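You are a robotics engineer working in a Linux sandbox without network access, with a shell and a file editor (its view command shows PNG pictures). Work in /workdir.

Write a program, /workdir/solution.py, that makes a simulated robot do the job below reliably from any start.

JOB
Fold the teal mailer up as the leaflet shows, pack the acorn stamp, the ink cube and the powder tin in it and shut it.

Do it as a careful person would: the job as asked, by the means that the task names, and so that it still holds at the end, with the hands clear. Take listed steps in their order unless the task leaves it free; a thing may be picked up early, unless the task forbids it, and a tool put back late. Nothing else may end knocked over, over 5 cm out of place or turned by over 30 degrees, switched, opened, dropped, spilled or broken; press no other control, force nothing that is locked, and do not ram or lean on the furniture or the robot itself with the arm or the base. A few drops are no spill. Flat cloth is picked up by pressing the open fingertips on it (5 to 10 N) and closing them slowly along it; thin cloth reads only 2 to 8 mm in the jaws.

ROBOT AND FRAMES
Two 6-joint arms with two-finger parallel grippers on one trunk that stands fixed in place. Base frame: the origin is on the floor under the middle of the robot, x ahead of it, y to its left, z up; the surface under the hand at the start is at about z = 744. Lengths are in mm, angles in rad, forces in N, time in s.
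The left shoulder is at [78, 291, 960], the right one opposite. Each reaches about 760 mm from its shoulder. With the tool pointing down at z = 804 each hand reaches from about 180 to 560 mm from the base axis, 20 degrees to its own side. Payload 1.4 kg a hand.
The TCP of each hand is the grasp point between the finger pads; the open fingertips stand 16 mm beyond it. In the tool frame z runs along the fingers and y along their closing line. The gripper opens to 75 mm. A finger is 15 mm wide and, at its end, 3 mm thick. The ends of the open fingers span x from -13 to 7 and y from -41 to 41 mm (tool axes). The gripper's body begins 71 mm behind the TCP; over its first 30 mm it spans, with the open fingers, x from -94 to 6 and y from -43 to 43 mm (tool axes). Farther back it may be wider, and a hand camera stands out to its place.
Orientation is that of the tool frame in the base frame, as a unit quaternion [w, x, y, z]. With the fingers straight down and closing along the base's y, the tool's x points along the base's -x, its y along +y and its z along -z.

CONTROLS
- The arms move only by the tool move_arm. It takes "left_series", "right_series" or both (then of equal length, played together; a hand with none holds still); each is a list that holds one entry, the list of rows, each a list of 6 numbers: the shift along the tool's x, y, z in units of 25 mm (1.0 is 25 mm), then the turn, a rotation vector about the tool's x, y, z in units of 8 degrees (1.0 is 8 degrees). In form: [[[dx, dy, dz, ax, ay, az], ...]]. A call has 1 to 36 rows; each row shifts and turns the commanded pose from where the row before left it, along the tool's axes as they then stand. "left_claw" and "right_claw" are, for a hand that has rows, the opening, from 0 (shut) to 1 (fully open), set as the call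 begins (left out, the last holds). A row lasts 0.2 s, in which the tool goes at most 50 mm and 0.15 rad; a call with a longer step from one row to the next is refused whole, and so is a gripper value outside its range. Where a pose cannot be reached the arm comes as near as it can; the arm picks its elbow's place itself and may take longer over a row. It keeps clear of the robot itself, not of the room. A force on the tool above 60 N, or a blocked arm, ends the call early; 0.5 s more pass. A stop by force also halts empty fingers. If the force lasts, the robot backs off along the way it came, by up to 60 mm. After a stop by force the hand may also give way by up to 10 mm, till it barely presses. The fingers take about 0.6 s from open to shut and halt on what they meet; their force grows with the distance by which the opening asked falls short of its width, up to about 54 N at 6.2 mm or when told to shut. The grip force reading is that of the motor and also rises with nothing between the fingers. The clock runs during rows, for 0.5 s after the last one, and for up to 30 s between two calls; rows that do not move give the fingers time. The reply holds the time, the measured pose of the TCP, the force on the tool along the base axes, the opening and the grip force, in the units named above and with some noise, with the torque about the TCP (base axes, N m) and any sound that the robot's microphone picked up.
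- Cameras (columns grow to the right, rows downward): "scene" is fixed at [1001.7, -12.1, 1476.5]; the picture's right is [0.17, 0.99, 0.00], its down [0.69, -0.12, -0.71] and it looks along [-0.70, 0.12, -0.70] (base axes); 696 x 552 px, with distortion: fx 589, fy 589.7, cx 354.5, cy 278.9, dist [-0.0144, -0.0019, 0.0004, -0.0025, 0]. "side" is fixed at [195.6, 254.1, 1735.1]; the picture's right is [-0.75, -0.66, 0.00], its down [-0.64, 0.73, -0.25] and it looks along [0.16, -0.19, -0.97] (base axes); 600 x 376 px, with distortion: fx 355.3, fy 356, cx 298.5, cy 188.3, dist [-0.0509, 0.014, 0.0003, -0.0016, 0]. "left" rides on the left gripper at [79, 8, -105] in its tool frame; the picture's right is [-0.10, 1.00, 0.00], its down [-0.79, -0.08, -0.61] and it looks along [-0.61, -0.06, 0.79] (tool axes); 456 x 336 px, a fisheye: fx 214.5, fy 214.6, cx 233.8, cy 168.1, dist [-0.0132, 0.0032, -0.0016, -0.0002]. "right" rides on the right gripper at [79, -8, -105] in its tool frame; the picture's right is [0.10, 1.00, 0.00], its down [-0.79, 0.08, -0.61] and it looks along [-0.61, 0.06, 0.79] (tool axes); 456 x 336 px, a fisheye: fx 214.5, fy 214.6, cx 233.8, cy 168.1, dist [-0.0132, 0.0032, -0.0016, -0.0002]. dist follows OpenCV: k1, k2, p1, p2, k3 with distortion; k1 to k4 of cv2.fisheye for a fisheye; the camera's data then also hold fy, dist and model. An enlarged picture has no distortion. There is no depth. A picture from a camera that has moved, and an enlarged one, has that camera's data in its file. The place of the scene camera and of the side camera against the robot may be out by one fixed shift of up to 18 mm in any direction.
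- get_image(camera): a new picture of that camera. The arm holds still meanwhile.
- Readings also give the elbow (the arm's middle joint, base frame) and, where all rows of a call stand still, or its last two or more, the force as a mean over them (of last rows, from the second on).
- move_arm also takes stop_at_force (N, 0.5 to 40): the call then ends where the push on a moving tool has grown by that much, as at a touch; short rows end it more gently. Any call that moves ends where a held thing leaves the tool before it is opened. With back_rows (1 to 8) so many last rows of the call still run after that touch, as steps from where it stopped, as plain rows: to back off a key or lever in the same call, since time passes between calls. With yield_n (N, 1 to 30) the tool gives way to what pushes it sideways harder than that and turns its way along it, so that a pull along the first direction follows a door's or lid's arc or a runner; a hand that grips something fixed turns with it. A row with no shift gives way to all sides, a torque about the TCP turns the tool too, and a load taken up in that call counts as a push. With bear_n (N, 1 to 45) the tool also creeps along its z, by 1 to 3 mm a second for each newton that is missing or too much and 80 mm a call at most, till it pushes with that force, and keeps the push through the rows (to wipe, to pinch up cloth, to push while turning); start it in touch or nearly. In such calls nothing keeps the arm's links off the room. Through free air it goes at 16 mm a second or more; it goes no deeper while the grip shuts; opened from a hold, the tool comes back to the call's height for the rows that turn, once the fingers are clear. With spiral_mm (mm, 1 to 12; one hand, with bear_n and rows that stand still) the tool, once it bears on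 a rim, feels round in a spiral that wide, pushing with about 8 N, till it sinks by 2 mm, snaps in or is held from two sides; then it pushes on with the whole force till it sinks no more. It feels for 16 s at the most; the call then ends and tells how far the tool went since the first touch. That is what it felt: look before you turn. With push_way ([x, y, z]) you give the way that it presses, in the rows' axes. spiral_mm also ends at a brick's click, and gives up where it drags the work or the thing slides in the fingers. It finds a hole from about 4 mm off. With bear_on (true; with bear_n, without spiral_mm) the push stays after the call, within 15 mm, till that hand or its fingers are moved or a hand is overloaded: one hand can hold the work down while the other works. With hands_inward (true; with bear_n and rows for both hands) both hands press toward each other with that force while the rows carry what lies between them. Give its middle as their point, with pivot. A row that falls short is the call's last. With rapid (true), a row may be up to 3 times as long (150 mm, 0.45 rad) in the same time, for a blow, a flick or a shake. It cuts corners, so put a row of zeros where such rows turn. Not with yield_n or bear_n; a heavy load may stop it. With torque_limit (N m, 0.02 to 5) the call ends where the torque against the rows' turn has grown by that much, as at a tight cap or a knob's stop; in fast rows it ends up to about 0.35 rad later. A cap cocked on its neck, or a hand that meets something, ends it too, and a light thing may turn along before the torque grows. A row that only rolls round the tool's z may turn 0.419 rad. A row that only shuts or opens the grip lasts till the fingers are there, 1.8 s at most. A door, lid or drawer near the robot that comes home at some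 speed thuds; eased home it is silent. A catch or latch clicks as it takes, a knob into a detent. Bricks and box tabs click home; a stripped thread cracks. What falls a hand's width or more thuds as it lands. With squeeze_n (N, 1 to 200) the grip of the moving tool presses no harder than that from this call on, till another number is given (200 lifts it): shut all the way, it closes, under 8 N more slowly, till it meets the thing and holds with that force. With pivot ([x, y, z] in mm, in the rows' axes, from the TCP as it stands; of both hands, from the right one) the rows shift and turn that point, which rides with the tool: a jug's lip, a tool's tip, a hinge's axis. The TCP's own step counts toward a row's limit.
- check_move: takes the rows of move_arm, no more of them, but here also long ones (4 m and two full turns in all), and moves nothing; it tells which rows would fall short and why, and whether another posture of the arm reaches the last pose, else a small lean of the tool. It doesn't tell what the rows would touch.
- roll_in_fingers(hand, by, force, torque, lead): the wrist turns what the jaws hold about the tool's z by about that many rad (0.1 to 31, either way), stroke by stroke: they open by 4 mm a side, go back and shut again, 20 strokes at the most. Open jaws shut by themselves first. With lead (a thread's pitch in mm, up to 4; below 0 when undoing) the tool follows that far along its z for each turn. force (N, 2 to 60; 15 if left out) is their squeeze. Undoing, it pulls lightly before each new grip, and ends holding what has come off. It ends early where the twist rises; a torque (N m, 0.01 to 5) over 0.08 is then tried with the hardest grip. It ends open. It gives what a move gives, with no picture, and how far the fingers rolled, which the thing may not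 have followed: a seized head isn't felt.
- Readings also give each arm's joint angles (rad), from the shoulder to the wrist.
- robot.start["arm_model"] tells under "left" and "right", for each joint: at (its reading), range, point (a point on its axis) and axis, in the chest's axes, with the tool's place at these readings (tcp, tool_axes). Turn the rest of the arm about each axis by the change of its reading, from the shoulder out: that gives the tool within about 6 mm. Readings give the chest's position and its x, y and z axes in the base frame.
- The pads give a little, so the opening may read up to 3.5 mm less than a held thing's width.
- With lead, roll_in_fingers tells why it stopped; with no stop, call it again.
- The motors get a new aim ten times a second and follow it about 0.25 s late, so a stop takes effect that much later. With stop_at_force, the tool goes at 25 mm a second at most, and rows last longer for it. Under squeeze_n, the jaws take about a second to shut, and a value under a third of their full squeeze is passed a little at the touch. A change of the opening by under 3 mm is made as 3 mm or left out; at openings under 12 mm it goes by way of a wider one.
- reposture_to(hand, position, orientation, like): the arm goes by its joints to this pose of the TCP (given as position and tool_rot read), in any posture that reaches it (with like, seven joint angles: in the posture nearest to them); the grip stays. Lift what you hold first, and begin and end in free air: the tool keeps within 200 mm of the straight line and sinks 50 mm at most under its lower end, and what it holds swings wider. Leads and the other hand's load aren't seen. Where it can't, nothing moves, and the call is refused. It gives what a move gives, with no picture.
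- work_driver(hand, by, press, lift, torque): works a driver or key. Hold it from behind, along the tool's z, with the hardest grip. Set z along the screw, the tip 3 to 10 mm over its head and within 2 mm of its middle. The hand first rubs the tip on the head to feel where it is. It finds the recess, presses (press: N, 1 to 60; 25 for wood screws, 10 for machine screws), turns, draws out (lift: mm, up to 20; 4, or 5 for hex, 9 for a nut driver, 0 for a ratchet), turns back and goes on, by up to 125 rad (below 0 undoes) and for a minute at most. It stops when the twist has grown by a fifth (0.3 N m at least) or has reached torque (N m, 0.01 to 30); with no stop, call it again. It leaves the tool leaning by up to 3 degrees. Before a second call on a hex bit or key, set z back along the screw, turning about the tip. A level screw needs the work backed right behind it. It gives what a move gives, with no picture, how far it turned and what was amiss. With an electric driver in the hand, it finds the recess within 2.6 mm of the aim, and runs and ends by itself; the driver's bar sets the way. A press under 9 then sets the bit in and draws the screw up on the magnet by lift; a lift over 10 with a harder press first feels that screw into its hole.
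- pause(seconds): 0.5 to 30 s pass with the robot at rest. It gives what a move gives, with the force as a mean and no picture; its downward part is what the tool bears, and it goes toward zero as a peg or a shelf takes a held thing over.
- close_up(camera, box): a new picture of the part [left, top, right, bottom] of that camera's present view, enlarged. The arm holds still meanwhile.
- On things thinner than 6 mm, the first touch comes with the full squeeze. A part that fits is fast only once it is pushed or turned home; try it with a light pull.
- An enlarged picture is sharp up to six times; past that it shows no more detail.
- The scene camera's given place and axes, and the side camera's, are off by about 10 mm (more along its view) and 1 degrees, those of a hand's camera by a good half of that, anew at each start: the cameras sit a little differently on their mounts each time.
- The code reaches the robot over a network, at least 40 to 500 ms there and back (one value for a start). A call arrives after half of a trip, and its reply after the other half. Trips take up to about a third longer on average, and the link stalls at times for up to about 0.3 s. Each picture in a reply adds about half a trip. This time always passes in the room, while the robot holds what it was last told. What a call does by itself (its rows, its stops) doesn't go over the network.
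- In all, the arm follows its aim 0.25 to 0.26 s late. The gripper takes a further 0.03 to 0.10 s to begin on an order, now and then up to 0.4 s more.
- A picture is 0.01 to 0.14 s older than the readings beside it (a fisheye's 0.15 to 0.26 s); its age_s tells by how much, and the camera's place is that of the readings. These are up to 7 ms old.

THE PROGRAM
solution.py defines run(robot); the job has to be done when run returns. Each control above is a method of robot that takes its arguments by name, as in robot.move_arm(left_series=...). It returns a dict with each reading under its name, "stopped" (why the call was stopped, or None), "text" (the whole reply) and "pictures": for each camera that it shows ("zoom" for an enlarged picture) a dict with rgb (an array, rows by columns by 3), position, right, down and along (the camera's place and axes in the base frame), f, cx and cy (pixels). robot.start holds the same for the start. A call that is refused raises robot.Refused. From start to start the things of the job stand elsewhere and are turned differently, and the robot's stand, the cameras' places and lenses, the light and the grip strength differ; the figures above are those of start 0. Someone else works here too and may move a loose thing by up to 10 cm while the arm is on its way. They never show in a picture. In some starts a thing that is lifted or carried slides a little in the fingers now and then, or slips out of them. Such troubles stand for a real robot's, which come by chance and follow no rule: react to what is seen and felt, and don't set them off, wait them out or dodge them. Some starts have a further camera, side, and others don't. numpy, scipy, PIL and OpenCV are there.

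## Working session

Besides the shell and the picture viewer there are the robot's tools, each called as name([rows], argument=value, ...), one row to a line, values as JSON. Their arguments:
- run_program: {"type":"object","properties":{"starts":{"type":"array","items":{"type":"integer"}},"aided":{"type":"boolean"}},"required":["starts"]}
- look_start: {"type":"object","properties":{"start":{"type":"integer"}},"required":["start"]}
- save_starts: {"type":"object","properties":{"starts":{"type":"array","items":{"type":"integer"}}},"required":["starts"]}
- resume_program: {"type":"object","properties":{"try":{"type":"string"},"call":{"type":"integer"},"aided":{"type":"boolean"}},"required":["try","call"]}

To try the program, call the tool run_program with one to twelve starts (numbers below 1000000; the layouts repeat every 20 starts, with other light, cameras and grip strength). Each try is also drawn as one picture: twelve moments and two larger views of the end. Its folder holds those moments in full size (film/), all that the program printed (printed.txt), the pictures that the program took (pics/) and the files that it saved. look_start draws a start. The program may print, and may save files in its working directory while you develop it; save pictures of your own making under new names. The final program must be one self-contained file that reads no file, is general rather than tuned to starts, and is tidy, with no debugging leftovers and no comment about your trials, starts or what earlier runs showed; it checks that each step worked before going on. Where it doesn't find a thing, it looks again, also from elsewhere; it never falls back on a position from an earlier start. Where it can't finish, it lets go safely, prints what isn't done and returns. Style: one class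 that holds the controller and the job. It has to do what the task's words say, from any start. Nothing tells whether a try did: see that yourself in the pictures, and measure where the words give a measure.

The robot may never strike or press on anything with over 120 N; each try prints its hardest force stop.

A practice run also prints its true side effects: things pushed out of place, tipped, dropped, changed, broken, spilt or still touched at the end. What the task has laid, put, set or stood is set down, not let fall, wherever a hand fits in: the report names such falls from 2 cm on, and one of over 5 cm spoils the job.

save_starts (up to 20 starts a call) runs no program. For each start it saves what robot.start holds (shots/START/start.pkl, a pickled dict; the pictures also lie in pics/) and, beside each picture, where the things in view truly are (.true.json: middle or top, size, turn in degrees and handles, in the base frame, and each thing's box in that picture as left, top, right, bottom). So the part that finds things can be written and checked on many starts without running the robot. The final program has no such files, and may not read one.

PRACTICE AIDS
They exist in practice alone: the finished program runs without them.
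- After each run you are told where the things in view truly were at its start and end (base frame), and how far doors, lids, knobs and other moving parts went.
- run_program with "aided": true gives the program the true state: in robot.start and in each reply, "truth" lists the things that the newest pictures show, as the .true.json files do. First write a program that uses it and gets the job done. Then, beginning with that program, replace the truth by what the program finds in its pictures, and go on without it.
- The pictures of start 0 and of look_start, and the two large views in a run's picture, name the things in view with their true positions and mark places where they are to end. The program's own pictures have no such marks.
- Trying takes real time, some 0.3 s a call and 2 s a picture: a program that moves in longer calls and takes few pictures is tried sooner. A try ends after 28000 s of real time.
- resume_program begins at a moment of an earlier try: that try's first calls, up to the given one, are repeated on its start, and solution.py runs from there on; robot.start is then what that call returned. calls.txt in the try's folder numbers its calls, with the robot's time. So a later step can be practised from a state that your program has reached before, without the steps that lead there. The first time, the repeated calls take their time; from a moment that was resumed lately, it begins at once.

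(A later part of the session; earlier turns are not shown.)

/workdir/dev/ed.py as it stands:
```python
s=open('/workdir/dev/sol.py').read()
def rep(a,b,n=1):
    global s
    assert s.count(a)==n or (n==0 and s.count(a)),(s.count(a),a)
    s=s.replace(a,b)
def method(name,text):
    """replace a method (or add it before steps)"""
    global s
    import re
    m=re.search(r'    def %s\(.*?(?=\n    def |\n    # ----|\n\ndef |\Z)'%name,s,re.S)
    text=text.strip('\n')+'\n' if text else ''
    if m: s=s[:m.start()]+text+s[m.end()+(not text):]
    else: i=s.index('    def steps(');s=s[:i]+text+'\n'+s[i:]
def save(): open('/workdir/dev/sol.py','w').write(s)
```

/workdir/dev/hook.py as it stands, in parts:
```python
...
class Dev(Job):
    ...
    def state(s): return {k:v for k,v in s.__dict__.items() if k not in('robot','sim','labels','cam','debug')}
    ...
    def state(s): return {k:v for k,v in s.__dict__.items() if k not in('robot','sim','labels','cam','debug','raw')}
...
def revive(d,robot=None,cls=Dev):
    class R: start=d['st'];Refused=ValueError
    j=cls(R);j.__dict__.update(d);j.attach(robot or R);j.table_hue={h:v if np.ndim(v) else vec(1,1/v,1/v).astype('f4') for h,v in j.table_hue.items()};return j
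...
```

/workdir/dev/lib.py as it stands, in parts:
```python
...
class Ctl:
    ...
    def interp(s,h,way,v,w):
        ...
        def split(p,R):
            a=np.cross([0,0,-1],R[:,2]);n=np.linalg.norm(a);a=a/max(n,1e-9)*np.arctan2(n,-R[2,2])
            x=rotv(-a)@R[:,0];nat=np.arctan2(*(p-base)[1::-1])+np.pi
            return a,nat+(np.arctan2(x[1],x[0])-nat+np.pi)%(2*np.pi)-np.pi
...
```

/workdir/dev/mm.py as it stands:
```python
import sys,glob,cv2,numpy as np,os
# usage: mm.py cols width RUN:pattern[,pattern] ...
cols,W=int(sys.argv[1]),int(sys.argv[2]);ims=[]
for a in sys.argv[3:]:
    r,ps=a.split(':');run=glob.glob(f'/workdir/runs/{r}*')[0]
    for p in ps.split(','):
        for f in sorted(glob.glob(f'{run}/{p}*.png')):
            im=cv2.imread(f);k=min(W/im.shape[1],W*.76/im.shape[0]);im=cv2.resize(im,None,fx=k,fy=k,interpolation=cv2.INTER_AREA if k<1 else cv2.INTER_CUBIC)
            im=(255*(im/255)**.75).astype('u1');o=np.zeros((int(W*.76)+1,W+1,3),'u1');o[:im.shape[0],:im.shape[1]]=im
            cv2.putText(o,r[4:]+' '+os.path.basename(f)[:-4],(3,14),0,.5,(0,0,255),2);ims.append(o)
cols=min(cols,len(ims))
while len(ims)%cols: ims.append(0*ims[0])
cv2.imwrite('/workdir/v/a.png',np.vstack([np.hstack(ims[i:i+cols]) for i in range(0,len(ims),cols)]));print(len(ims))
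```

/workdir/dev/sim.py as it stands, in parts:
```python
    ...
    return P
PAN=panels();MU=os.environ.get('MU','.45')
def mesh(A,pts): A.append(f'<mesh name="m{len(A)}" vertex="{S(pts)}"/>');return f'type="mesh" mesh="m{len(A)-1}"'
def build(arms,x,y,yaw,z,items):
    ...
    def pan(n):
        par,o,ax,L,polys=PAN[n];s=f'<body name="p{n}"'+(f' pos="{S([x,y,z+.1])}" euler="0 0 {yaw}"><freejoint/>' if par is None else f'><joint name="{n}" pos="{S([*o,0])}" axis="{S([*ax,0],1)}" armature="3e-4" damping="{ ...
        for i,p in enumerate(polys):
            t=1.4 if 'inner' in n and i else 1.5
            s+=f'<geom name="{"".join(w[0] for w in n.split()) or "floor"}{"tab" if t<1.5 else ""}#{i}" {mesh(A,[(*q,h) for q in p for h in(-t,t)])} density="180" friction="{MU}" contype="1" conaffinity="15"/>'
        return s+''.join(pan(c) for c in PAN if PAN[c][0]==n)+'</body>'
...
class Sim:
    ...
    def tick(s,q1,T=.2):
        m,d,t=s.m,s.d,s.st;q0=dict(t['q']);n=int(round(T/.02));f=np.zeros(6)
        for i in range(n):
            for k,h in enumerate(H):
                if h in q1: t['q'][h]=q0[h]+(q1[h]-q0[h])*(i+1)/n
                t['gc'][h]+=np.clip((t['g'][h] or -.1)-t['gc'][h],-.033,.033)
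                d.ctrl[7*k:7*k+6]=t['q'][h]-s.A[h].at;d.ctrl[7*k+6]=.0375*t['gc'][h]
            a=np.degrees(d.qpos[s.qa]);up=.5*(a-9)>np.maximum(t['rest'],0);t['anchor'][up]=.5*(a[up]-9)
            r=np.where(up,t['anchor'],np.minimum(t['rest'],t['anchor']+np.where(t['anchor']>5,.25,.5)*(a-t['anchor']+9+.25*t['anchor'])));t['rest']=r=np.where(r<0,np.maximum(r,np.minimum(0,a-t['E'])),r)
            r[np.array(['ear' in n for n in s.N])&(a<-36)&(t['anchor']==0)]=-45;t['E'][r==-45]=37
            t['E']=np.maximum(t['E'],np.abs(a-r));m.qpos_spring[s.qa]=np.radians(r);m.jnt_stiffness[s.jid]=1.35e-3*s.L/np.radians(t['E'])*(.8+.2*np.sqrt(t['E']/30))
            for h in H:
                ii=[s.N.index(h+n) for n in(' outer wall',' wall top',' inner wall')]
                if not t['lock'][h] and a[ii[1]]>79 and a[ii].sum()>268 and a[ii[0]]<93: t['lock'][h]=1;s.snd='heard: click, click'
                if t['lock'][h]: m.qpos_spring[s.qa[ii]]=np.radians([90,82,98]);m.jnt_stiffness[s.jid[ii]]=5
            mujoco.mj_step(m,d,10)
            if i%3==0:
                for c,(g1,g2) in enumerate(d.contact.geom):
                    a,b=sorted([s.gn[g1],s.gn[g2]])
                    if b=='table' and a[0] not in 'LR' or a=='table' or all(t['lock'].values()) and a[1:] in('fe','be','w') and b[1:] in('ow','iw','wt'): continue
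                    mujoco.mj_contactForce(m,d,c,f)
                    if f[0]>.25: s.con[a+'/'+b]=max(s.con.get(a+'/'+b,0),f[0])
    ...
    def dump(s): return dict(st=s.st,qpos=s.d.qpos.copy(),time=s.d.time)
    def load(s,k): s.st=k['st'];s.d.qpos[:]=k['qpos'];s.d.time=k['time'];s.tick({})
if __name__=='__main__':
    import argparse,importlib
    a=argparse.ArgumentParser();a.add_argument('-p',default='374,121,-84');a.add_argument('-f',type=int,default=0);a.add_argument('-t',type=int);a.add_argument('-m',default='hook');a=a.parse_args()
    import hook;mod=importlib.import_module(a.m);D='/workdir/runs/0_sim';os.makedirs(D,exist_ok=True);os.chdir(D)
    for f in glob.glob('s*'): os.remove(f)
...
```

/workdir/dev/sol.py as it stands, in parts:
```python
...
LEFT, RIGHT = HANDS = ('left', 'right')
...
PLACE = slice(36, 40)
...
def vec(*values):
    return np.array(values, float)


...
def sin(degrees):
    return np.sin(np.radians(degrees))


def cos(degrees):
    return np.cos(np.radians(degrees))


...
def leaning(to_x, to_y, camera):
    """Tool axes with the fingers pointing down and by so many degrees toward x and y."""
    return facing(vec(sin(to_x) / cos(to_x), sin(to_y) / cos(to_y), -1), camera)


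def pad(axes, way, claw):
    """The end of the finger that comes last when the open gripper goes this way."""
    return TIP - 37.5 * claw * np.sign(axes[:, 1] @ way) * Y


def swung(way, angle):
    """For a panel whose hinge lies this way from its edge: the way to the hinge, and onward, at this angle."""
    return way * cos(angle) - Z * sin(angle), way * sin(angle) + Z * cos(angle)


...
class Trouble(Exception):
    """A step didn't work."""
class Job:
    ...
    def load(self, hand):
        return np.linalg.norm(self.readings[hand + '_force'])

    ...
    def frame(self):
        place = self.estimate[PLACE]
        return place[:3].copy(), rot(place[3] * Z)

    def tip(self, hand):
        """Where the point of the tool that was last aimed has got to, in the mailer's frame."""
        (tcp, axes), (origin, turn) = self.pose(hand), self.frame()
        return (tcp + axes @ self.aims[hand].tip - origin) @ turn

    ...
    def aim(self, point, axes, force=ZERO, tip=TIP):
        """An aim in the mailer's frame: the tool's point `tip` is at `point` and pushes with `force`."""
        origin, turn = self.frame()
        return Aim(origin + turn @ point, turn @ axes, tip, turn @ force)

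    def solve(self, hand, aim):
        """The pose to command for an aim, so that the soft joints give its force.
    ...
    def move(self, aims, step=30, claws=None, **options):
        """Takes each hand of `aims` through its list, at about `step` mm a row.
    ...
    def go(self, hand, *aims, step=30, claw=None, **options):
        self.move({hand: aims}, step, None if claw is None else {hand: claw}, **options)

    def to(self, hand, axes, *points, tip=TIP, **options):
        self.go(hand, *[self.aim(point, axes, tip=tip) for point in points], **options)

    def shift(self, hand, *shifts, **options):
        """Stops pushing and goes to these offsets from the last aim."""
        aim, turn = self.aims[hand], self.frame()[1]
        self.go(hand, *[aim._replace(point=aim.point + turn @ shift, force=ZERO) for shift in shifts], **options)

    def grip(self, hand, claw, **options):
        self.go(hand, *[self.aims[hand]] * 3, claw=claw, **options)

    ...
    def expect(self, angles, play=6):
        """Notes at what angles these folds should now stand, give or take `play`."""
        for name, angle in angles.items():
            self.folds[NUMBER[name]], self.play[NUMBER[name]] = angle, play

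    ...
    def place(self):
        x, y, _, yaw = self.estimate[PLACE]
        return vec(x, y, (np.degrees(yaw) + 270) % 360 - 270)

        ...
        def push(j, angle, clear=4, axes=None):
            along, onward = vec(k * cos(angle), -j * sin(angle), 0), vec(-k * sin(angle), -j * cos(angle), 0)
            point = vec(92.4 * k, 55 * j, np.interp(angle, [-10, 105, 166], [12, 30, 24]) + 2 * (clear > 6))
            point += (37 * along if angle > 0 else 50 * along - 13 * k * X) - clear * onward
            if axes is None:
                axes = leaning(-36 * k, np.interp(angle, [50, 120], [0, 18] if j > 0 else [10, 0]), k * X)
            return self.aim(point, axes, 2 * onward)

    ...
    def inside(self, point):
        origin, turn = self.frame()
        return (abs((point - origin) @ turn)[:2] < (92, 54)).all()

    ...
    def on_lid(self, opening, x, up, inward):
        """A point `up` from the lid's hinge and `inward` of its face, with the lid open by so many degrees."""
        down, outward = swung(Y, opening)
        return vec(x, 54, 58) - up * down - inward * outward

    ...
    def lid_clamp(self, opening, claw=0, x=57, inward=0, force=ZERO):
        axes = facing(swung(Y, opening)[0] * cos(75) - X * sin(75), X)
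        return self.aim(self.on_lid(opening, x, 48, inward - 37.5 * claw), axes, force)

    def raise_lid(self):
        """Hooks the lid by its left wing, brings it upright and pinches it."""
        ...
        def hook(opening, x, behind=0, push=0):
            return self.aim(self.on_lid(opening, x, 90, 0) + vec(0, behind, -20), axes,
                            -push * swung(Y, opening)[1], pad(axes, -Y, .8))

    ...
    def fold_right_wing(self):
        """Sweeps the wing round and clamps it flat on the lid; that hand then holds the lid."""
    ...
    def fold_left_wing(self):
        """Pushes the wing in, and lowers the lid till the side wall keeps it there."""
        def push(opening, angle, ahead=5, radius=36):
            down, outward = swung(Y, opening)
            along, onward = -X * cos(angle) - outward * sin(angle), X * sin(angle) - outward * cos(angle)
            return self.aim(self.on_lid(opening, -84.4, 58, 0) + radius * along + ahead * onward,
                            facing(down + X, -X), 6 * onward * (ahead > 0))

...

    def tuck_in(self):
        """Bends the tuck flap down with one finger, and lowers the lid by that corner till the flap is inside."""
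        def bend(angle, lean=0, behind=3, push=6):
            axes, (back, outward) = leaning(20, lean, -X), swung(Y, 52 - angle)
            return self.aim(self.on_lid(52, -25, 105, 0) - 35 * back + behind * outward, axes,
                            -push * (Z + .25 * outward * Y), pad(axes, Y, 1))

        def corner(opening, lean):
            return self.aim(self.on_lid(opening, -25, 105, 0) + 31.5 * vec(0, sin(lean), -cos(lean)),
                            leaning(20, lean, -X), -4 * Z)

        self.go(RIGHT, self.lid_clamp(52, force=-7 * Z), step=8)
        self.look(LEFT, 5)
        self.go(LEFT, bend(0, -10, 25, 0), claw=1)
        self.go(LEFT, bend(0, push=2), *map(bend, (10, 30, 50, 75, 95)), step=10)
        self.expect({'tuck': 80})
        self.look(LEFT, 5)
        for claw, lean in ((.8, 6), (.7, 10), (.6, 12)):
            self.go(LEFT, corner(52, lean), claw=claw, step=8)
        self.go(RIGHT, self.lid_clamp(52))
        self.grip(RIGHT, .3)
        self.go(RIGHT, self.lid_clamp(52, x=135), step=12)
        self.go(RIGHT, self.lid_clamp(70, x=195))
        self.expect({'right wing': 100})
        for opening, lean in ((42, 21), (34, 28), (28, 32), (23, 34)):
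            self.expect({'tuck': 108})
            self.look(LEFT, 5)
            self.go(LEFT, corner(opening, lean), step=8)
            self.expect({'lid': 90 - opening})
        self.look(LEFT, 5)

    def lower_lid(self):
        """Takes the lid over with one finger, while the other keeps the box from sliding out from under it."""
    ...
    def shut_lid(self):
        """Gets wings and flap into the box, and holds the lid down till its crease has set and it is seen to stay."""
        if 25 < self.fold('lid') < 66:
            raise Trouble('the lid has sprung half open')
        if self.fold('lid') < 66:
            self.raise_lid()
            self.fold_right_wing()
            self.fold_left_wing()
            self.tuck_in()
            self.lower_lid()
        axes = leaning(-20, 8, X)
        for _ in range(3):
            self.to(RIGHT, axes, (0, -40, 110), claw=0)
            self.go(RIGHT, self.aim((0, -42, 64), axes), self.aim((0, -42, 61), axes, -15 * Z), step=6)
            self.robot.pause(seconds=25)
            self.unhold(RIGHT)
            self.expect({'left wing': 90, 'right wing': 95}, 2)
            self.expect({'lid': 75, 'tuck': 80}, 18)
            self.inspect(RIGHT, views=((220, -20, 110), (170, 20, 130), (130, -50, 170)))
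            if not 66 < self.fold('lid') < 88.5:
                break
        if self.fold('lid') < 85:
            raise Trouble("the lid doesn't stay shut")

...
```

```bash
cd /workdir && cat > dev/maxf.py <<'E'
import sys,re,glob
for a in sys.argv[1:]:
  for f in sorted(glob.glob(f'/workdir/runs/{a}*/out.txt')):
    st=None;o={}
    for l in open(f):
        if l.startswith('== '): st=int(l.split()[1])
        for m in re.finditer(r' ([LR]) [-\d ]+ e [-\d ]+ F (-?\d+) (-?\d+) (-?\d+)',l):
            F=sum(int(x)**2 for x in m.groups()[1:])**.5
            if F>o.get(st,(0,))[0]: o[st]=(F,m[1],l.split('#')[0].strip())
    print(f.split('/')[-2],*[f'{k}:{v[1]}{v[0]:.0f}' for k,v in o.items() if v[0]>33])
E
python dev/maxf.py 075 080; sed -n 252,277p runs/080_start120/out.txt | cut -c1-170
```

```text
075_start104 2:R34 6:R35
075_start82 2:R35 4:R36 6:R35
075_start83 2:R35 4:R33 5:L37 6:R35
075_start85 1:L42 2:R36 4:R38 6:R34 11:L37
075_start90 2:R38 4:R35 6:R35
075_start93 1:R43 2:R34 6:R35 10:L44
075_start95 2:R35 4:R33 6:R36 11:L33
080_start111 2:R34 5:L35 6:R38
080_start112 2:R36 6:R37 18:L44
080_start116 2:R36 4:R35 6:R34 18:L41
080_start117 1:R55 2:R38 6:R35
080_start118 2:R36 6:R35 10:L36 13:R35
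080_start119 2:R37 3:R34 4:R36 6:R33
080_start120 2:R34 4:R35 5:L33 6:R33 10:R34 18:L42
 1111#249 L -86 -8 91 e 4 0 -6 F -5 -4 -12 g2 | bw=87 low=89 lfe=90 lbe=89 lwt=16 liw=3 Z=748
 1112#250 L -132 -8 78 e 8 0 -2 F 5 1 -8 g2 | low=57 lfe=88 lbe=85 lwt=24 liw=5 X=384 Z=746
 1113#251 L -141 -8 79 e -1 0 -1 F 1 1 -2 g37 | low=42 lbe=83 lwt=31
 1114#252 L -142 -20 119 e -2 -2 0 F -1 2 -2 g37 | 
   fw=92 bw=87 rfe=88 low=42 lfe=88 rbe=84 lbe=83 lwt=31 l=-27 liw=5 X=384 Y=175 Z=746 yaw=-80
== 9 crease the left side, from call 253
 1125#254 L -193 -6 64 e -3 2 4 F 0 -1 2 g0 | 
 1126#255 L -147 -13 11 e -15 -5 -5 F -10 1 4 g0 | low=4 lbe=85 lwt=138
 1127#256 L -161 -9 74 e -1 -1 -1 F 0 0 -1 g0 | low=31 lbe=83 lwt=72
 1129#257 L -183 -6 12 e -3 2 0 F 0 0 1 g0 | 
 1131#258 L -99 -9 45 e -3 -1 -1 F -5 2 -1 g0 | bw=85 low=90 lfe=90 lbe=90 lwt=68
 1132#259 L -139 -9 22 e -4 -1 -1 F 1 -1 2 g0 | low=44 lfe=88 lbe=83
 1133#260 L -192 -8 30 e -2 0 0 F 2 -2 0 g0 | 
   fw=92 bw=85 rfe=88 low=44 lfe=88 rbe=84 lbe=83 lwt=68 l=-27 liw=5 X=385 Y=175 Z=746 yaw=-80
== 10 roll the left side, from call 261
 1142#262 L -219 -11 31 e -4 -1 3 F 0 1 1 g56 | 
 1146#263 L -131 -6 29 e -3 -1 1 F -2 3 -1 g56 | low=62 lbe=85 lwt=87 liw=7
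 1146#264 L -116 -6 36 e -3 -1 -1 F -2 3 -3 g54 | low=64 lwt=90
 1146#265 L -109 -6 38 e -4 -1 -1 F -2 2 -1 g54 | low=72 lwt=88
 1146#266 L -103 -6 39 e -5 -1 -1 F -1 2 -3 g54 | low=82 lbe=88 lwt=80
 1146#267 L -100 -5 41 e -2 0 6 F -10 -2 20 g49 | low=86 lwt=76 liw=20
 1146#268 L -98 -5 31 e 0 0 1 F 0 2 2 g42 | low=90 lfe=90 lbe=90 lwt=96 liw=26
 1146#269 L -98 -5 29 e 0 0 1 F 1 1 2 g30 | lwt=98 liw=45
 1146#270 L -98 -5 22 e 0 0 0 F 0 -1 2 g25 | liw=58
 1146#271 L -99 -4 15 e -1 1 1 F 0 1 4 g26 | liw=60
  STOP 272 stopped in row 2 (right hand): the force on the tool passed its limit at 60 N (the readings are from after the stop); the commanded pose is now the measured on
```

```bash
cd /workdir && sed -n '/^== 1 /,/^== 2 /p' runs/080_start117/out.txt | grep -v find | cut -c1-130 | sed -n 8,48p
```

```text
 762#39 L -22 16 170 e 0 0 0 F -1 6 0 g0 GIVE 0 6 | 
 762#41 L -144 -165 171 e 1 1 1 F -3 3 1 g0 GIVE 0 7 | 
 762#43 L -192 -89 169 e 0 0 -1 F 0 -1 -1 g0 | 
   place 415 110 -122 -> 410 110 -84 room [22.]
 808#45 L -187 -249 198 e 0 1 0 F -3 1 0 g0 | 
 816#46 R 134 125 63 e -1 -1 1 F -2 1 0 g0 | 
 817 look15 R 0.96  d 2 -1 0 0 tip 1 -2 0
 818#48 R 134 126 12 e 0 0 2 F 0 0 1 g0 | 
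 819#49 R 139 124 -8 e 73 -29 -10 F 23 -12 49 g0 | 
 784#50 R 138 124 -8 e 73 -29 -10 F 22 -12 48 g0 | 
 822#51 R 65 154 111 e 0 1 -1 F -1 0 -2 g0 | 
 824 look16 R 0.96  d -19 -16 0 -12 tip -51 27 0
 808#53 R 400 110 198 e -2 0 0 F 1 -2 -1 g0 | 
 816#54 L -157 70 60 e 2 -2 -1 F 1 -3 1 g0 | 
 817 look17 L 0.94  d -1 6 1 0 tip 7 4 0
 818#56 L -159 72 10 e 0 0 1 F 1 0 2 g0 | 
 819#57 L -155 -28 3 e -1 6 2 F 0 5 5 g0 | X=369 Y=122 yaw=-104
 783#58 L -155 -33 3 e -2 6 2 F 1 4 8 g0 | X=367
 784#59 L -154 -32 3 e 0 2 1 F 1 -1 9 g0 | yaw=-102
 822#60 L -154 -34 111 e 0 0 -1 F 0 -1 -1 g0 | 
 824 look18 L 0.97  d 1 4 0 -2 tip 2 -5 0
 808#62 L -254 -143 198 e 0 -1 0 F -1 2 -1 g0 | 
 816#63 R 159 -72 57 e 0 1 -1 F -3 0 -1 g0 | 
 817 look19 R 0.93  d -4 0 1 0 tip -1 5 0
 818#65 R 159 -71 7 e 0 1 1 F 0 0 2 g0 | 
 819#66 R 158 11 -1 e 5 -8 1 F 2 -5 5 g0 | X=405 Y=120 yaw=-90
 783#67 R 158 12 -1 e 8 -13 1 F 4 -10 6 g0 | 
 783#68 R 156 21 -1 e 11 -10 1 F 5 -5 4 g0 | X=411
 783#69 R 155 23 -1 e 11 -6 1 F 5 -4 5 g0 | yaw=-88
 784#70 R 155 23 -1 e 2 4 1 F -4 0 9 g0 | 
 822#71 R 153 19 107 e -1 0 -1 F -5 3 0 g0 | 
 824 look20 R 0.97  d 1 2 0 -1 tip 2 2 0
 808#73 R 414 -128 196 e -2 1 -1 F 1 2 0 g0 | 
 816#74 L -134 124 61 e 0 -2 -1 F -1 -5 1 g0 | 
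 817 look21 L 0.94  d 1 0 0 0 tip 0 -1 0
 818#76 L -134 126 10 e 1 0 0 F 0 -2 2 g0 | 
 819#77 L -117 97 1 e -8 4 -1 F -2 4 4 g0 | X=406 Y=113
 783#78 L -113 93 1 e -11 3 -1 F -4 5 5 g0 | X=403 Y=109 yaw=-86
 783#79 L -111 92 1 e -13 2 -1 F -4 2 7 g0 | Y=107
 784#80 L -112 92 0 e -4 -1 -1 F -1 0 10 g0 | 
 822#81 L -109 93 110 e 0 0 -2 F -1 0 -2 g0 | 
```

```bash
cd /workdir && cp dev/sol.py dev/sol_80.py && python - <<'E'
s=open('dev/sim.py').read()
s=s.replace("MU=os.environ.get('MU','.45')","MU=os.environ.get('MU','.45');TK=float(os.environ.get('TK',1))")
s=s.replace('frictionloss="{L*.135e-3}"','frictionloss="{TK*L*.135e-3}"').replace("=1.35e-3*s.L/","=TK*1.35e-3*s.L/")
s=s.replace("D='/workdir/runs/0_sim'","D=os.environ.get('D','/workdir/runs/0_sim')")
open('dev/sim.py','w').write(s)
E
ls -la runs/0_sim/*_17.pkl /tmp/0_sim_keep/*_17.pkl; for c in "1 .2 .2" "1.3 .3 .3"; do set -- $c; echo "### $c"; TK=$1 MU=$2 MUF=$3 dev/s -f 18 | sed -n '/^ 1466/,$p' | grep -E '^ (1466|1469|1473)|^OK|^FAIL|^real|^   ' ; done
```

```text
-rw-r--r-- 1 agent agent 1341511 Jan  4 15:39 /tmp/0_sim_keep/k_374,121,-84_17.pkl
-rw-r--r-- 1 agent agent 1341447 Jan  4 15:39 /tmp/0_sim_keep/k_403,112,-121_17.pkl
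-rw-r--r-- 1 agent agent 1341511 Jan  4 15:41 runs/0_sim/k_374,121,-84_17.pkl
-rw-r--r-- 1 agent agent 1341447 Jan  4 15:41 runs/0_sim/k_403,112,-121_17.pkl
### 1 .2 .2
### 1.3 .3 .3
```

```bash
cd /workdir && TK=1 MU=.2 MUF=.2 dev/s -f 18 | tail -8
```

```text
 1406 L -103 142 104 e -1 -1 0 F -3 2 0 g60 | bw=80 Z=738 {!PLATE}
 1407 L -113 80 127 e -11 26 -1 F -7 12 -1 g60 | l=-28 llw=14 X=219 Y=89 Z=740 yaw=-60 {Rfin+/l:8 Lpad-/llw:10 Rfin+/rlw:3 !PLATE}
 1408 L -70 46 126 e -2 -8 -2 F -4 -1 1 g60 | l=-30 llw=37 X=238 Y=100 Z=737 yaw=-71 tilt=0 At=0 It=0 Py=7 Pz=10 Pt=0
 863 L -69 45 123 e -1 -9 -1 F 1 -2 1 g0 | 
TROUBLE 348 the lid isn't between the fingers
 1527 R 101 -7 14 e 0 0 0 F 0 0 0 g20 |  {!PLATE}
FAILED 18 shut the lid ["18:the wing isn't clamped on the ", "18:the wing isn't clamped on the ", "18:the lid isn't between the fing"]
real 92
```

```bash
cd /workdir && cat > dev/t_tuck.py <<'E'
"""replica: tuck_in + lower_lid under various frictions / crease strengths. usage: t_tuck.py [v] [first]"""
import sys,os,pickle,io,contextlib,itertools
os.environ['OMP_NUM_THREADS']='1'
import numpy as np,sim,hook,sol
from multiprocessing import Pool
def make(tk,mu):
    sim.TK=tk;sim.MU=str(mu);r=sim.Sim(374,121,-84);r.shot=lambda *a,**k:0;return r
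def pre(tk,mu):
    f=f'/tmp/tuck_{tk}_{mu}.pkl'
    if not os.path.exists(f):
        r=make(tk,mu);k,d=pickle.load(open('/tmp/0_sim_keep/k_374,121,-84_17.pkl','rb'));r.load(k);r.start=r.rep();j=hook.revive(d,r)
        with contextlib.redirect_stdout(io.StringIO()): j.raise_lid();j.fold_right_wing();j.fold_left_wing()
        pickle.dump((r.dump(),j.state()),open(f,'wb'))
    return pickle.load(open(f,'rb'))
def one(c):
    tk,mu,muf,dy,dz=c
    try: k,d=pre(tk,mu)
    except sol.Trouble as e: return f'{c} pre {e}'
    r=make(tk,mu);r.load(k);r.start=r.rep();j=hook.revive(d,r)
    for g,n in enumerate(r.gn):
        if n.startswith('Lpad') or n.startswith('Lfin'): r.m.geom_friction[g,0]=muf
    tp=j.true_place
    j.true_place=lambda:tp()+np.r_[j.frame()[1]@(0,dy,dz),0]
    o=io.StringIO();p0=tp();res=''
    look=j.look;log=[]
    def lk(*a,**k):
        log.append('%d/%d'%(j.truth['lid']['now'],j.truth['tuck flap']['now'])+'(%d)'%((tp()-p0)[:3]@j.frame()[1][:,1]));return look(*a,**k)
    j.look=lk
    with contextlib.redirect_stdout(o):
        try:
            if 'first' in sys.argv: j.bend_flap()
            else: j.bend_flap();j.tuck_in();j.lower_lid()
        except sol.Trouble as e: res=str(e)
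    lk('left')
    return f'{c} '+' '.join(log)+' '+res+('\n'+o.getvalue() if 'v' in sys.argv else '')
if __name__=='__main__':
    C=eval(os.environ.get('C','[(tk,mu,muf,0,0) for muf in (.2,1) for tk in (.7,1,1.35) for mu in (.2,.45)]'))
    with Pool(2) as p:
        for l in p.imap(one,C): print(l,flush=True)
E
cat > /tmp/e.py <<'E'
import sys;sys.path.insert(0,'/workdir/dev')
from ed import *
rep('''    def tuck_in(self):
        """Bends the tuck flap down with one finger, and lowers the lid by that corner till the flap is inside."""
''','''    def bend_flap(self):
        """Bends the tuck flap down with one finger."""
''')
rep('''        def corner(opening, lean):
            return self.aim(self.on_lid(opening, -25, 105, 0) + 31.5 * vec(0, sin(lean), -cos(lean)),
                            leaning(20, lean, -X), -4 * Z)

''','')
rep('''        self.expect({'tuck': 80})
        self.look(LEFT, 5)
''','''        self.expect({'tuck': 80})
        self.look(LEFT, 5)

    def tuck_in(self):
        """Takes the corner of lid and flap between the fingers, and lowers it till the flap is inside."""
        def corner(opening, lean):
            return self.aim(self.on_lid(opening, -25, 105, 0) + 31.5 * vec(0, sin(lean), -cos(lean)),
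                            leaning(20, lean, -X), -4 * Z)

''')
rep('''            self.tuck_in()
''','''            self.bend_flap()
            self.tuck_in()
''')
save()
E
cat dev/ed.py; python /tmp/e.py; cd dev; time python t_tuck.py first
```

```text
s=open('/workdir/dev/sol.py').read()
def rep(a,b,n=1):
    global s
    assert s.count(a)==n or (n==0 and s.count(a)),(s.count(a),a)
    s=s.replace(a,b)
def method(name,text):
    """replace a method (or add it before steps)"""
    global s
    import re
    m=re.search(r'    def %s\(.*?(?=\n    def |\n    # ----|\n\ndef |\Z)'%name,s,re.S)
    text=text.strip('\n')+'\n' if text else ''
    if m: s=s[:m.start()]+text+s[m.end()+(not text):]
    else: i=s.index('    def steps(');s=s[:i]+text+'\n'+s[i:]
def save(): open('/workdir/dev/sol.py','w').write(s)
(0.7, 0.2, 0.2, 0, 0) 44/0(0) 42/82(9) 42/82(9) 
(0.7, 0.45, 0.2, 0, 0) 37/0(0) 38/90(1) 38/90(1) 
(1, 0.2, 0.2, 0, 0) 42/0(0) 44/0(2) 44/0(2) 
(1, 0.45, 0.2, 0, 0) 36/0(0) 38/86(1) 38/86(1) 
(1.35, 0.2, 0.2, 0, 0) pre the wing isn't clamped on the lid
(1.35, 0.45, 0.2, 0, 0) pre the wing isn't clamped on the lid
(0.7, 0.2, 1, 0, 0) 44/0(0) 45/88(2) 45/88(2) 
(0.7, 0.45, 1, 0, 0) 37/0(0) 39/94(1) 39/94(1) 
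(1, 0.2, 1, 0, 0) 42/0(0) 42/86(3) 42/86(3) 
(1, 0.45, 1, 0, 0) 36/0(0) 38/89(1) 38/89(1) 
(1.35, 0.2, 1, 0, 0) pre the wing isn't clamped on the lid
(1.35, 0.45, 1, 0, 0) pre the wing isn't clamped on the lid
real	1m34.670s
user	3m6.189s
sys	0m0.150s
```

```bash
cd /workdir && sed -i 's/try: k,d=pre(tk,mu)/try: k,d=pre(1,.45)/' dev/t_tuck.py && cat > /tmp/e.py <<'E'
import sys;sys.path.insert(0,'/workdir/dev')
from ed import *
method('bend_flap','''
    def bend_flap(self):
        """Bends the tuck flap down with one finger, while the other hand keeps the box from following it."""
        import os;A,B,RAD,P=eval(os.environ.get('V','1,.7,38,6'))
        def bend(angle, lean=0, behind=3, push=P):
            axes, (back, outward) = leaning(20, lean, -X), swung(Y, 52 - angle)
            force = -push * (Z + max(.25 * outward[1], A*outward[1]) * Y)
            return self.aim(self.on_lid(52, -25, 105, 0) - np.interp(angle,[30,75],[RAD,35]) * back + behind * outward, axes, force, pad(axes, Y, 1))

        self.go(RIGHT, self.lid_clamp(52, force=-7 * Z), step=8)
        self.look(LEFT, 5)
        self.go(LEFT, bend(0, -10, 25, 0), claw=1)
        clamp, strokes = self.aims[RIGHT], [bend(0, push=0), bend(0, push=3), *map(bend, range(5, 96, 10))]
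        self.go(LEFT, strokes[0], step=10)
        self.move({LEFT: strokes, RIGHT: [clamp._replace(force=clamp.force - B * stroke.force * (1, 1, 0)) for stroke in strokes]})
        self.expect({'tuck': 80})
        self.look(LEFT, 5)
''')
save()
E
python /tmp/e.py; cd dev; export C='[(.8,.2,.2,-4,0),(1.25,.2,.2,4,-3),(1.25,.45,.2,4,-3),(1,.2,.2,0,0),(.8,.45,1,-4,3),(1.25,.2,1,0,0)]'; for V in 1,.7,38,6 1,1,38,6 1,.7,35,6 .7,1,40,6 1,0,38,6 1.3,.8,38,6; do echo "## $V"; V=$V python t_tuck.py first; done
```

```text
## 1,.7,38,6
(0.8, 0.2, 0.2, -4, 0) 36/0(0) 37/83(3) 37/83(3) 
(1.25, 0.2, 0.2, 4, -3) 36/0(0) 45/0(-2) 45/0(-2) 
(1.25, 0.45, 0.2, 4, -3) 36/0(0) 38/88(1) 38/88(1) 
(1, 0.2, 0.2, 0, 0) 36/0(0) 37/83(4) 37/83(4) 
(0.8, 0.45, 1, -4, 3) 36/0(0) 37/82(1) 37/82(1) 
(1.25, 0.2, 1, 0, 0) 36/0(0) 38/83(2) 38/83(2) 
## 1,1,38,6
(0.8, 0.2, 0.2, -4, 0) 36/0(0) 37/83(3) 37/83(3) 
(1.25, 0.2, 0.2, 4, -3) 36/0(0) 45/0(-2) 45/0(-2) 
(1.25, 0.45, 0.2, 4, -3) 36/0(0) 38/88(1) 38/88(1) 
(1, 0.2, 0.2, 0, 0) 36/0(0) 37/83(4) 37/83(4) 
(0.8, 0.45, 1, -4, 3) 36/0(0) 37/82(1) 37/82(1) 
(1.25, 0.2, 1, 0, 0) 36/0(0) 38/83(2) 38/83(2) 
## 1,.7,35,6
(0.8, 0.2, 0.2, -4, 0) 36/0(0) 37/84(3) 37/84(3) 
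(1.25, 0.2, 0.2, 4, -3) 36/0(0) 45/0(-1) 45/0(-1) 
(1.25, 0.45, 0.2, 4, -3) 36/0(0) 38/88(1) 38/88(1) 
(1, 0.2, 0.2, 0, 0) 36/0(0) 37/83(4) 37/83(4) 
(0.8, 0.45, 1, -4, 3) 36/0(0) 37/84(1) 37/84(1) 
(1.25, 0.2, 1, 0, 0) 36/0(0) 39/84(2) 39/84(2) 
## .7,1,40,6
(0.8, 0.2, 0.2, -4, 0) 36/0(0) 37/84(3) 37/84(3) 
(1.25, 0.2, 0.2, 4, -3) 36/0(0) 45/0(-2) 45/0(-2) 
(1.25, 0.45, 0.2, 4, -3) 36/0(0) 38/88(1) 38/88(1) 
(1, 0.2, 0.2, 0, 0) 36/0(0) 37/83(4) 37/83(4) 
(0.8, 0.45, 1, -4, 3) 36/0(0) 37/81(1) 37/81(1) 
(1.25, 0.2, 1, 0, 0) 36/0(0) 38/83(2) 38/83(2) 
## 1,0,38,6
(0.8, 0.2, 0.2, -4, 0) 36/0(0) 37/84(4) 37/84(4) 
(1.25, 0.2, 0.2, 4, -3) 36/0(0) 45/0(-2) 45/0(-2) 
(1.25, 0.45, 0.2, 4, -3) 36/0(0) 38/88(1) 38/88(1) 
(1, 0.2, 0.2, 0, 0) 36/0(0) 37/82(5) 37/82(5) 
(0.8, 0.45, 1, -4, 3) 36/0(0) 37/82(0) 37/82(0) 
(1.25, 0.2, 1, 0, 0) 36/0(0) 38/84(2) 38/84(2) 
## 1.3,.8,38,6
(0.8, 0.2, 0.2, -4, 0) 36/0(0) 37/83(4) 37/83(4) 
(1.25, 0.2, 0.2, 4, -3) 36/0(0) 38/83(6) 38/83(6) 
(1.25, 0.45, 0.2, 4, -3) 36/0(0) 38/87(1) 38/87(1) 
(1, 0.2, 0.2, 0, 0) 36/0(0) 37/82(4) 37/82(4) 
(0.8, 0.45, 1, -4, 3) 36/0(0) 37/82(1) 37/82(1) 
(1.25, 0.2, 1, 0, 0) 36/0(0) 38/83(2) 38/83(2) 
```

```bash
cd /workdir/dev; export C='[(.7,.2,.2,-5,3),(.7,.45,.2,-6,3),(.7,.45,.2,-6,-3),(1,.45,.2,-7,4),(1.25,.2,.2,4,-3),(1.3,.2,.15,7,-4)]'; for V in 1.3,0,38,6 1.3,.8,38,6 1.6,0,38,6 1.6,.8,38,6 2,0,35,6 2,.6,35,6 1.6,.8,35,6; do echo "## $V" $(V=$V python t_tuck.py first | awk '{print $NF}'); done
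```

```text
## 1.3,0,38,6 37/81(4) 37/81(1) 37/89(0) 37/77(0) 45/0(-2) 45/0(-2)
## 1.3,.8,38,6 37/81(3) 37/81(1) 37/88(1) 37/77(1) 38/83(6) 45/0(-1)
## 1.6,0,38,6 35/1(2) 36/3(1) 37/87(1) 37/77(0) 45/4(-2) 45/0(-3)
## 1.6,.8,38,6 36/3(8) 36/4(3) 36/7(3) 37/76(2) 38/83(6) 38/84(7)
## 2,0,35,6 35/1(2) 36/3(1) 36/6(1) 35/4(0) 45/5(-5) 45/0(-5)
## 2,.6,35,6 36/4(9) 37/4(3) 36/6(3) 36/4(3) 38/83(7) 38/84(7)
## 1.6,.8,35,6 36/5(8) 37/81(1) 37/88(1) 37/77(1) 38/83(7) 45/1(0)
```

```bash
cd /workdir && cat > /tmp/e.py <<'E'
import sys;sys.path.insert(0,'/workdir/dev')
from ed import *
method('bend_flap','''
    def bend_flap(self):
        """Bends the tuck flap down with one finger, while the other hand keeps the box from following it."""
        import os;A,B,RAD,O,LEAN=eval(os.environ.get('V','1,.7,37,40,-15'))
        def bend(opening, angle, behind=3, push=6):
            axes, (back, outward) = leaning(20, np.interp(angle, [20, 70], [LEAN, 0]), -X), swung(Y, opening - angle)
            force = -push * (Z + max(.25 * outward[1], A*outward[1]) * Y)
            return self.aim(self.on_lid(opening, -25, 105, 0) - np.interp(angle,[30,75],[RAD,35]) * back + behind * outward, axes, force, pad(axes, Y, 1))

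        self.go(RIGHT, self.lid_clamp(O, force=-7 * Z - 2 * swung(Y, O)[1]), step=8)
        self.expect({'lid': 90 - O})
        self.look(LEFT, 5)
        self.go(LEFT, bend(O, 0, 25, 0), claw=1)
        self.go(LEFT, bend(O, 0, push=0), step=10)
        path = [(O, a) for a in range(0, 41, 10)] + list(np.linspace((O, 50), (52, 95), 6))
        strokes = [bend(*p) for p in path]
        self.move({LEFT: strokes, RIGHT: [self.lid_clamp(p[0], force=-7 * Z - B * (stroke.force @ self.frame()[1]) * Y) for p, stroke in zip(path, strokes)]})
        self.expect({'lid': 38, 'tuck': 85})
        self.look(LEFT, 5)
''')
save()
E
python /tmp/e.py; cd dev; C='[(1,.3,.3,0,0)]' V=1,.7,37,40,-30 python t_tuck.py first v | cut -c1-220; export C='[(.7,.2,.2,-5,3),(.7,.45,.2,-6,3),(.7,.45,.2,-6,-3),(1,.45,.2,-7,4),(1.25,.2,.2,4,-3),(1.3,.2,.15,7,-4)]'; for V in 1,0,37,40,-15 1,.7,37,40,-15 1.4,0,36,40,-15 1.4,.7,36,40,-15 1.8,0,35,40,-15 1.8,.7,35,40,-15 1.4,0,36,52,-25; do echo "## $V" $(V=$V python t_tuck.py first | awk '{print $NF}'); done
```

```text
(1, 0.3, 0.3, 0, 0) 48/0(0) 39/84(1) 39/84(1) 
 1463 R 57 15 87 e 0 -2 -2 F 3 1 10 g4 | l=48 {Rpad+/l:8 Rfin+/l:8 Rpad-/l:13 Rfin-/l:9 liw/llw:3 Rpad+/rlw:18 Rfin+/rlw:8 Rpad-/rlw:8 Rfin-/rlw:8}
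 1470 L -27 -46 119 e -2 -8 0 F 0 -5 5 g75 R 59 26 92 e 2 2 -4 F 0 0 3 g4 | l=39 tf=85 X=370 Y=135 {Rpad-/l:31 Lpad-/tf:7}

## 1,0,37,40,-15 37/86(-4) 37/83(-2) 40/88(0) 37/78(-3) 39/80(10) 39/80(14)
## 1,.7,37,40,-15 37/84(-1) 37/83(-2) 39/88(0) 37/78(-2) 39/81(9) 39/80(12)
## 1.4,0,36,40,-15 37/86(-5) 38/83(-3) 40/88(-1) 37/79(-4) 39/80(10) 39/80(14)
## 1.4,.7,36,40,-15 37/84(-1) 37/82(-1) 39/87(0) 37/78(-2) 39/81(9) 39/80(12)
## 1.8,0,35,40,-15 38/86(-5) 38/82(-3) 40/87(-1) 38/79(-5) 39/80(10) 39/80(14)
## 1.8,.7,35,40,-15 37/84(-1) 37/81(-1) 40/86(0) 37/77(-2) 39/81(9) 39/80(12)
## 1.4,0,36,52,-25 36/87(-5) 36/84(-3) 38/90(-2) 36/80(-4) 39/81(9) 39/80(12)
```

```bash
cd /workdir && cat > /tmp/e.py <<'E'
import sys;sys.path.insert(0,'/workdir/dev')
from ed import *
method('bend_flap','''
    def bend_flap(self):
        """Bends the tuck flap down with one finger, while the other hand keeps the box from following it."""
        import os;A,RAD,LEAN=eval(os.environ.get('V','1,37,-30'))
        def bend(angle, behind=3, push=6):
            axes, (back, outward) = leaning(20, np.interp(angle, [10, 70], [LEAN, 0]), -X), swung(Y, 52 - angle)
            force = -push * (Z + max(.25 * outward[1], A*outward[1]) * Y)
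            return self.aim(self.on_lid(52, -25, 105, 0) - RAD * back + behind * outward, axes, force, pad(axes, Y, 1))

        self.go(RIGHT, self.lid_clamp(52, force=-7 * Z), step=8)
        self.look(LEFT, 5)
        self.go(LEFT, bend(0, 25, 0), claw=1)
        self.go(LEFT, bend(0, push=0), *map(bend, (0, 10, 30, 50, 75, 95)), step=10)
        self.expect({'tuck': 80})
        self.look(LEFT, 5)
''')
save()
E
python /tmp/e.py; cd dev; C='[(1,.3,.3,0,0)]' V=1,37,-45 python t_tuck.py first v | cut -c1-220; export C='[(.7,.2,.2,-5,3),(.7,.45,.2,-6,3),(.7,.45,.2,-6,-3),(1,.45,.2,-7,4),(1.25,.2,.2,4,-3),(1.3,.2,.15,7,-4)]'; for V in .6,36,-25 1,36,-25 1.8,36,-25 .25,36,-35 .6,36,-35 1,36,-35 1.8,36,-35; do echo "## $V" $(V=$V python t_tuck.py first | awk '{print $NF}'); done; python - <<'E'
import pickle,numpy as np,hook
from sol import *
import glob
for s in (111,112,116,120):
    f=sorted(glob.glob(f'/workdir/runs/080_start{s}/ck_*'),key=lambda f:int(f.split('_')[-2]))[17];j=hook.revive(pickle.load(open(f,'rb')))
    for X0 in (None,300):
      if X0: j.estimate[PLACE][[0,1,3]]=X0,190,np.radians(-64)
      for lean in (-25,-35):
        axes,(back,outward)=leaning(20,lean,-X),swung(Y,52);j.posture[LEFT]=j.arms[LEFT]['at'];j.posture[RIGHT]=j.arms[RIGHT]['at'];j.solve(RIGHT,j.lid_clamp(52));j.give=np.zeros(2)
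        j.solve(LEFT,j.aim(j.on_lid(52,-25,105,0)-36*back+3*outward,axes,-6*(Z+.8*Y),pad(axes,Y,1)));print(s,j.place(),lean,j.give,np.round(j.wound[LEFT],2).tolist())
print(j.arms[LEFT]['range'].round(2).tolist())
E
```

```text
(1, 0.3, 0.3, 0, 0) 36/0(0) 37/85(2) 37/85(2) 
 1463 R 57 22 94 e 0 -3 -2 F 1 -2 6 g4 | l=36 {Rpad+/l:8 Rfin+/l:8 Rpad-/l:12 Rfin-/l:9 liw/llw:2 Rpad+/rlw:18 Rfin+/rlw:8 Rpad-/rlw:8 Rfin-/rlw:8}
 1465 GIVE 1 21 | 
 1466 L -25 -47 118 e 0 -7 1 F 1 -3 6 g75 GIVE 0 20 | l=38 tf=86 X=371 {Lpad-/tf:8}

## .6,36,-25 37/82(3) 37/83(1) 37/90(1) 38/79(1) 38/0(-8) 37/0(-8)
## 1,36,-25 37/81(4) 37/83(0) 37/90(1) 37/79(1) 38/0(-8) 38/0(-8)
## 1.8,36,-25 37/81(4) 38/81(1) 37/89(0) 37/77(0) 38/83(7) 38/84(8)
## .25,36,-35 37/82(4) 37/85(1) 37/90(1) 38/81(1) 38/0(-8) 37/0(-8)
## .6,36,-35 37/82(4) 37/84(1) 37/90(1) 37/79(1) 38/0(-9) 38/0(-8)
## 1,36,-35 37/81(4) 37/83(0) 37/90(1) 37/79(1) 38/0(-9) 38/0(-8)
## 1.8,36,-35 37/81(4) 38/82(1) 37/89(0) 37/77(0) 38/83(7) 38/84(8)
111 [399.8 133.  -92.2] -25 [0.2 8.2] [0.29, 0.67, 1.24, 1.49, 1.13, -1.31]
111 [399.8 133.  -92.2] -35 [ 0.4 17.7] [0.28, 0.67, 1.23, 1.49, 1.11, -1.27]
111 [300. 190. -64.] -25 [0. 0.] [0.14, 0.21, 1.94, 1.21, 1.05, -1.01]
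111 [300. 190. -64.] -35 [0. 0.] [0.11, 0.38, 1.82, 1.34, 0.99, -1.09]
112 [371.1 168.9 -80. ] -25 [0. 0.] [0.23, 0.58, 1.39, 1.44, 1.13, -1.18]
112 [371.1 168.9 -80. ] -35 [0.2 6.8] [0.2, 0.64, 1.34, 1.49, 1.1, -1.18]
112 [300. 190. -64.] -25 [0. 0.] [0.16, 0.2, 1.92, 1.19, 1.08, -0.95]
112 [300. 190. -64.] -35 [0. 0.] [0.13, 0.36, 1.81, 1.31, 1.03, -1.03]
116 [386.1 140.3 -82.9] -25 [0.1 3.9] [0.27, 0.62, 1.31, 1.49, 1.11, -1.17]
116 [386.1 140.3 -82.9] -35 [ 0.3 13.1] [0.24, 0.63, 1.31, 1.49, 1.08, -1.14]
116 [300. 190. -64.] -25 [0. 0.] [0.14, 0.21, 1.91, 1.26, 1.06, -0.99]
116 [300. 190. -64.] -35 [0. 0.] [0.11, 0.38, 1.8, 1.38, 1.01, -1.07]
120 [388.6 132.4 -80.6] -25 [0. 2.] [0.3, 0.65, 1.28, 1.49, 1.12, -1.07]
120 [388.6 132.4 -80.6] -35 [ 0.3 11. ] [0.27, 0.66, 1.29, 1.49, 1.08, -1.05]
120 [300. 190. -64.] -25 [0. 0.] [0.15, 0.2, 1.93, 1.25, 1.09, -0.93]
120 [300. 190. -64.] -35 [0. 0.] [0.12, 0.37, 1.82, 1.36, 1.04, -1.01]
[[-2.55, 2.99], [-1.51, 2.03], [0.6, 3.02], [-1.51, 1.51], [0.06, 3.08], [-2.03, 2.03]]
```

```bash
cd /workdir && cat > /tmp/e.py <<'E'
import sys;sys.path.insert(0,'/workdir/dev')
from ed import *
method('bend_flap','''
    def bend_flap(self):
        """Bends the tuck flap down with one finger; where that slides off along the flap, it corrects its push."""
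        def bend(angle, behind=3, part=1):
            axes, (back, outward) = leaning(20, np.interp(angle, [10, 95], [-17, 8]), -X), swung(Y, 43 - angle)
            return self.aim(self.on_lid(43, -25, 105, 0) - 36 * back + behind * outward, axes,
                            -part * vec(0, max(push * outward[1], 1.5 * outward[1]), 6), pad(axes, Y, 1))

        import os;push=float(os.environ.get('V',8))
        self.go(RIGHT, self.lid_clamp(43, force=vec(0, -1, -8)), step=8)
        self.expect({'lid': 46})
        for _ in range(3):
            self.look(LEFT, 5)
            self.go(LEFT, bend(0, 25, 0), claw=1)
            self.go(LEFT, bend(0, 3, 0), *map(bend, (0, 10, 30, 50)), step=10)
            ahead = -self.tip(LEFT)[1] + self.on_lid(43, 0, 105, 0)[1]
            print('   ahead',ahead)
            if 22 < ahead < 53:
                self.go(LEFT, bend(75), bend(95), step=10)
                self.expect({'tuck': 85})
                if self.look(LEFT, 5):
                    return
            push += 4 if ahead < 36 else -4
            self.shift(LEFT, vec(0, -25, 8), vec(0, -30, 65), step=15)
            self.to(LEFT, leaning(20, 0, -X), (-140, -5, 200))
            self.expect({'tuck': 10}, 15)
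        raise Trouble("the tuck flap doesn't bend")
''')
method('tuck_in','''
    def tuck_in(self):
        """Takes the corner of lid and flap between the fingers, and lowers it till the flap is inside."""
        def corner(opening, lean):
            return self.aim(self.on_lid(opening, -25, 105, 0) + 31.5 * vec(0, sin(lean), -cos(lean)),
                            leaning(20, lean, -X), -4 * Z)

        for claw, lean in ((.8, 15), (.7, 19), (.6, 21)):
            self.go(LEFT, corner(43, lean), claw=claw, step=8)
        self.go(RIGHT, self.lid_clamp(43))
        self.grip(RIGHT, .3)
        self.go(RIGHT, self.lid_clamp(43, x=135), step=12)
        self.go(RIGHT, self.lid_clamp(65, x=195))
        self.expect({'right wing': 115}, 10)
        for opening, lean in ((40, 23), (34, 28), (28, 32), (23, 34)):
            self.expect({'tuck': 108})
            self.look(LEFT, 5)
            self.go(LEFT, corner(opening, lean), step=8)
            self.expect({'lid': 90 - opening})
        self.look(LEFT, 5)
''')
save()
E
python /tmp/e.py; cd dev; C='[(1,.3,.3,0,0)]' python t_tuck.py v | cut -c1-220; export C='[(.7,.2,.2,-5,3),(.7,.45,.2,-6,3),(.7,.45,.2,-6,-3),(1,.45,.2,-7,4),(1.25,.2,.2,4,-3),(1.3,.2,.15,7,-4)]'; for V in 2 5 8 12 16; do echo "## $V" $(V=$V python t_tuck.py first v | grep -E '^\(|ahead' | awk '{printf "%s ", ($1=="ahead")?int($2):"| "$NF}'); done
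```

```text
(1, 0.3, 0.3, 0, 0) 45/0(0) 46/84(0) 51/101(10) 58/85(26) 65/78(43) 70/74(60) 76/69(76) 48/51(80) 
 1463 R 58 16 89 e 1 -3 -2 F 4 1 10 g4 | l=45 {Rpad+/l:8 Rfin+/l:8 Rpad-/l:12 Rfin-/l:10 liw/llw:3 Rpad+/rlw:19 Rfin+/rlw:8 Rpad-/rlw:8 Rfin-/rlw:8}
 1468 L -27 -63 129 e -2 -4 0 F 0 3 6 g75 | l=47 tf=44 {Rpad-/l:30 Lpad-/tf:7}
   ahead 40.20568853877776
 1472 L -27 -58 102 e -2 -11 -1 F 0 0 5 g75 | tf=84 X=370
 1489 L -27 -22 97 e -2 -7 -2 F -1 0 7 g60 | tf=97 X=373 {Lpad+/l:4}
 1489 L -27 -19 97 e -2 -6 -3 F 0 2 5 g53 | tf=105
 1489 L -27 -16 98 e -2 -4 -2 F -1 1 5 g46 | tf=113
 1490 R 60 23 88 e 3 4 -3 F 2 0 -1 g4 | Y=135
 1491 R 62 20 82 e 5 1 -9 F 2 0 -2 g23 | tf=111 rlw=139 X=377 Y=138
 1492 R 134 19 91 e -1 0 0 F -2 0 -2 g22 | l=51 tf=102 rlw=90 X=380 Y=134
 1498 L -27 -22 92 e -2 -8 -4 F -1 -1 5 g45 | l=59 tf=86 X=395 Y=137 Px=-55
 1498 L -27 -27 84 e -2 -9 -5 F -2 -1 5 g45 | l=65 tf=79 X=412 Y=139 yaw=-85 Ix=-8 Py=-2
 1498 L -26 -30 75 e -1 -8 -5 F 1 -3 5 g45 | l=71 tf=74 X=429
 1498 L -27 -33 67 e -2 -8 -6 F 1 -3 5 g45 | l=76 tf=70 X=445 Y=141 yaw=-88 Px=-57 Py=-4
 1506 R 81 -3 98 e 1 0 0 F 2 -1 2 g75 |  {fw/tf:0}
 1507 R 62 4 81 e 0 0 2 F 3 -1 3 g75 | l=78 tf=67 X=454 Y=159 Ay=-2 {Rpad+/tf:2}
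 1508 L -23 -47 87 e 0 0 0 F -1 2 -2 g50 | l=68 tf=59 X=456 Y=162 {Rpad-/l:2}
 1510 R 59 5 70 e -3 3 6 F 0 0 8 g75 | l=82 tf=51 X=458 {Rpad-/l:8 fw/tf:1}
 1511 R 139 -4 130 e -1 1 0 F -2 1 -2 g75 | l=49 X=449 Y=146 yaw=-91

## 2 | 46/80(1) 30 | 46/82(0) 33 | 46/87(0) 31 | 47/78(0) 34 | 47/80(3) 13 36 | 47/81(5) 16 34
## 5 | 46/80(1) 35 | 47/81(0) 36 | 46/87(0) 32 | 47/77(0) 37 | 47/82(6) 34 | 47/81(4) 14 41
## 8 | 46/80(1) 37 | 47/80(0) 39 | 46/87(0) 33 | 46/76(0) 39 | 47/82(5) 40 | 47/83(7) 39
## 12 | 45/-1(0) 37 | 45/0(0) 37 | 47/85(0) 41 | 45/0(0) 36 | 47/82(5) 45 | 47/83(7) 46
## 16 | 45/-1(0) 37 | 45/0(0) 37 | 45/0(0) 38 | 45/0(0) 36 | 44/-1(4) 43 | 47/83(7) 48
```

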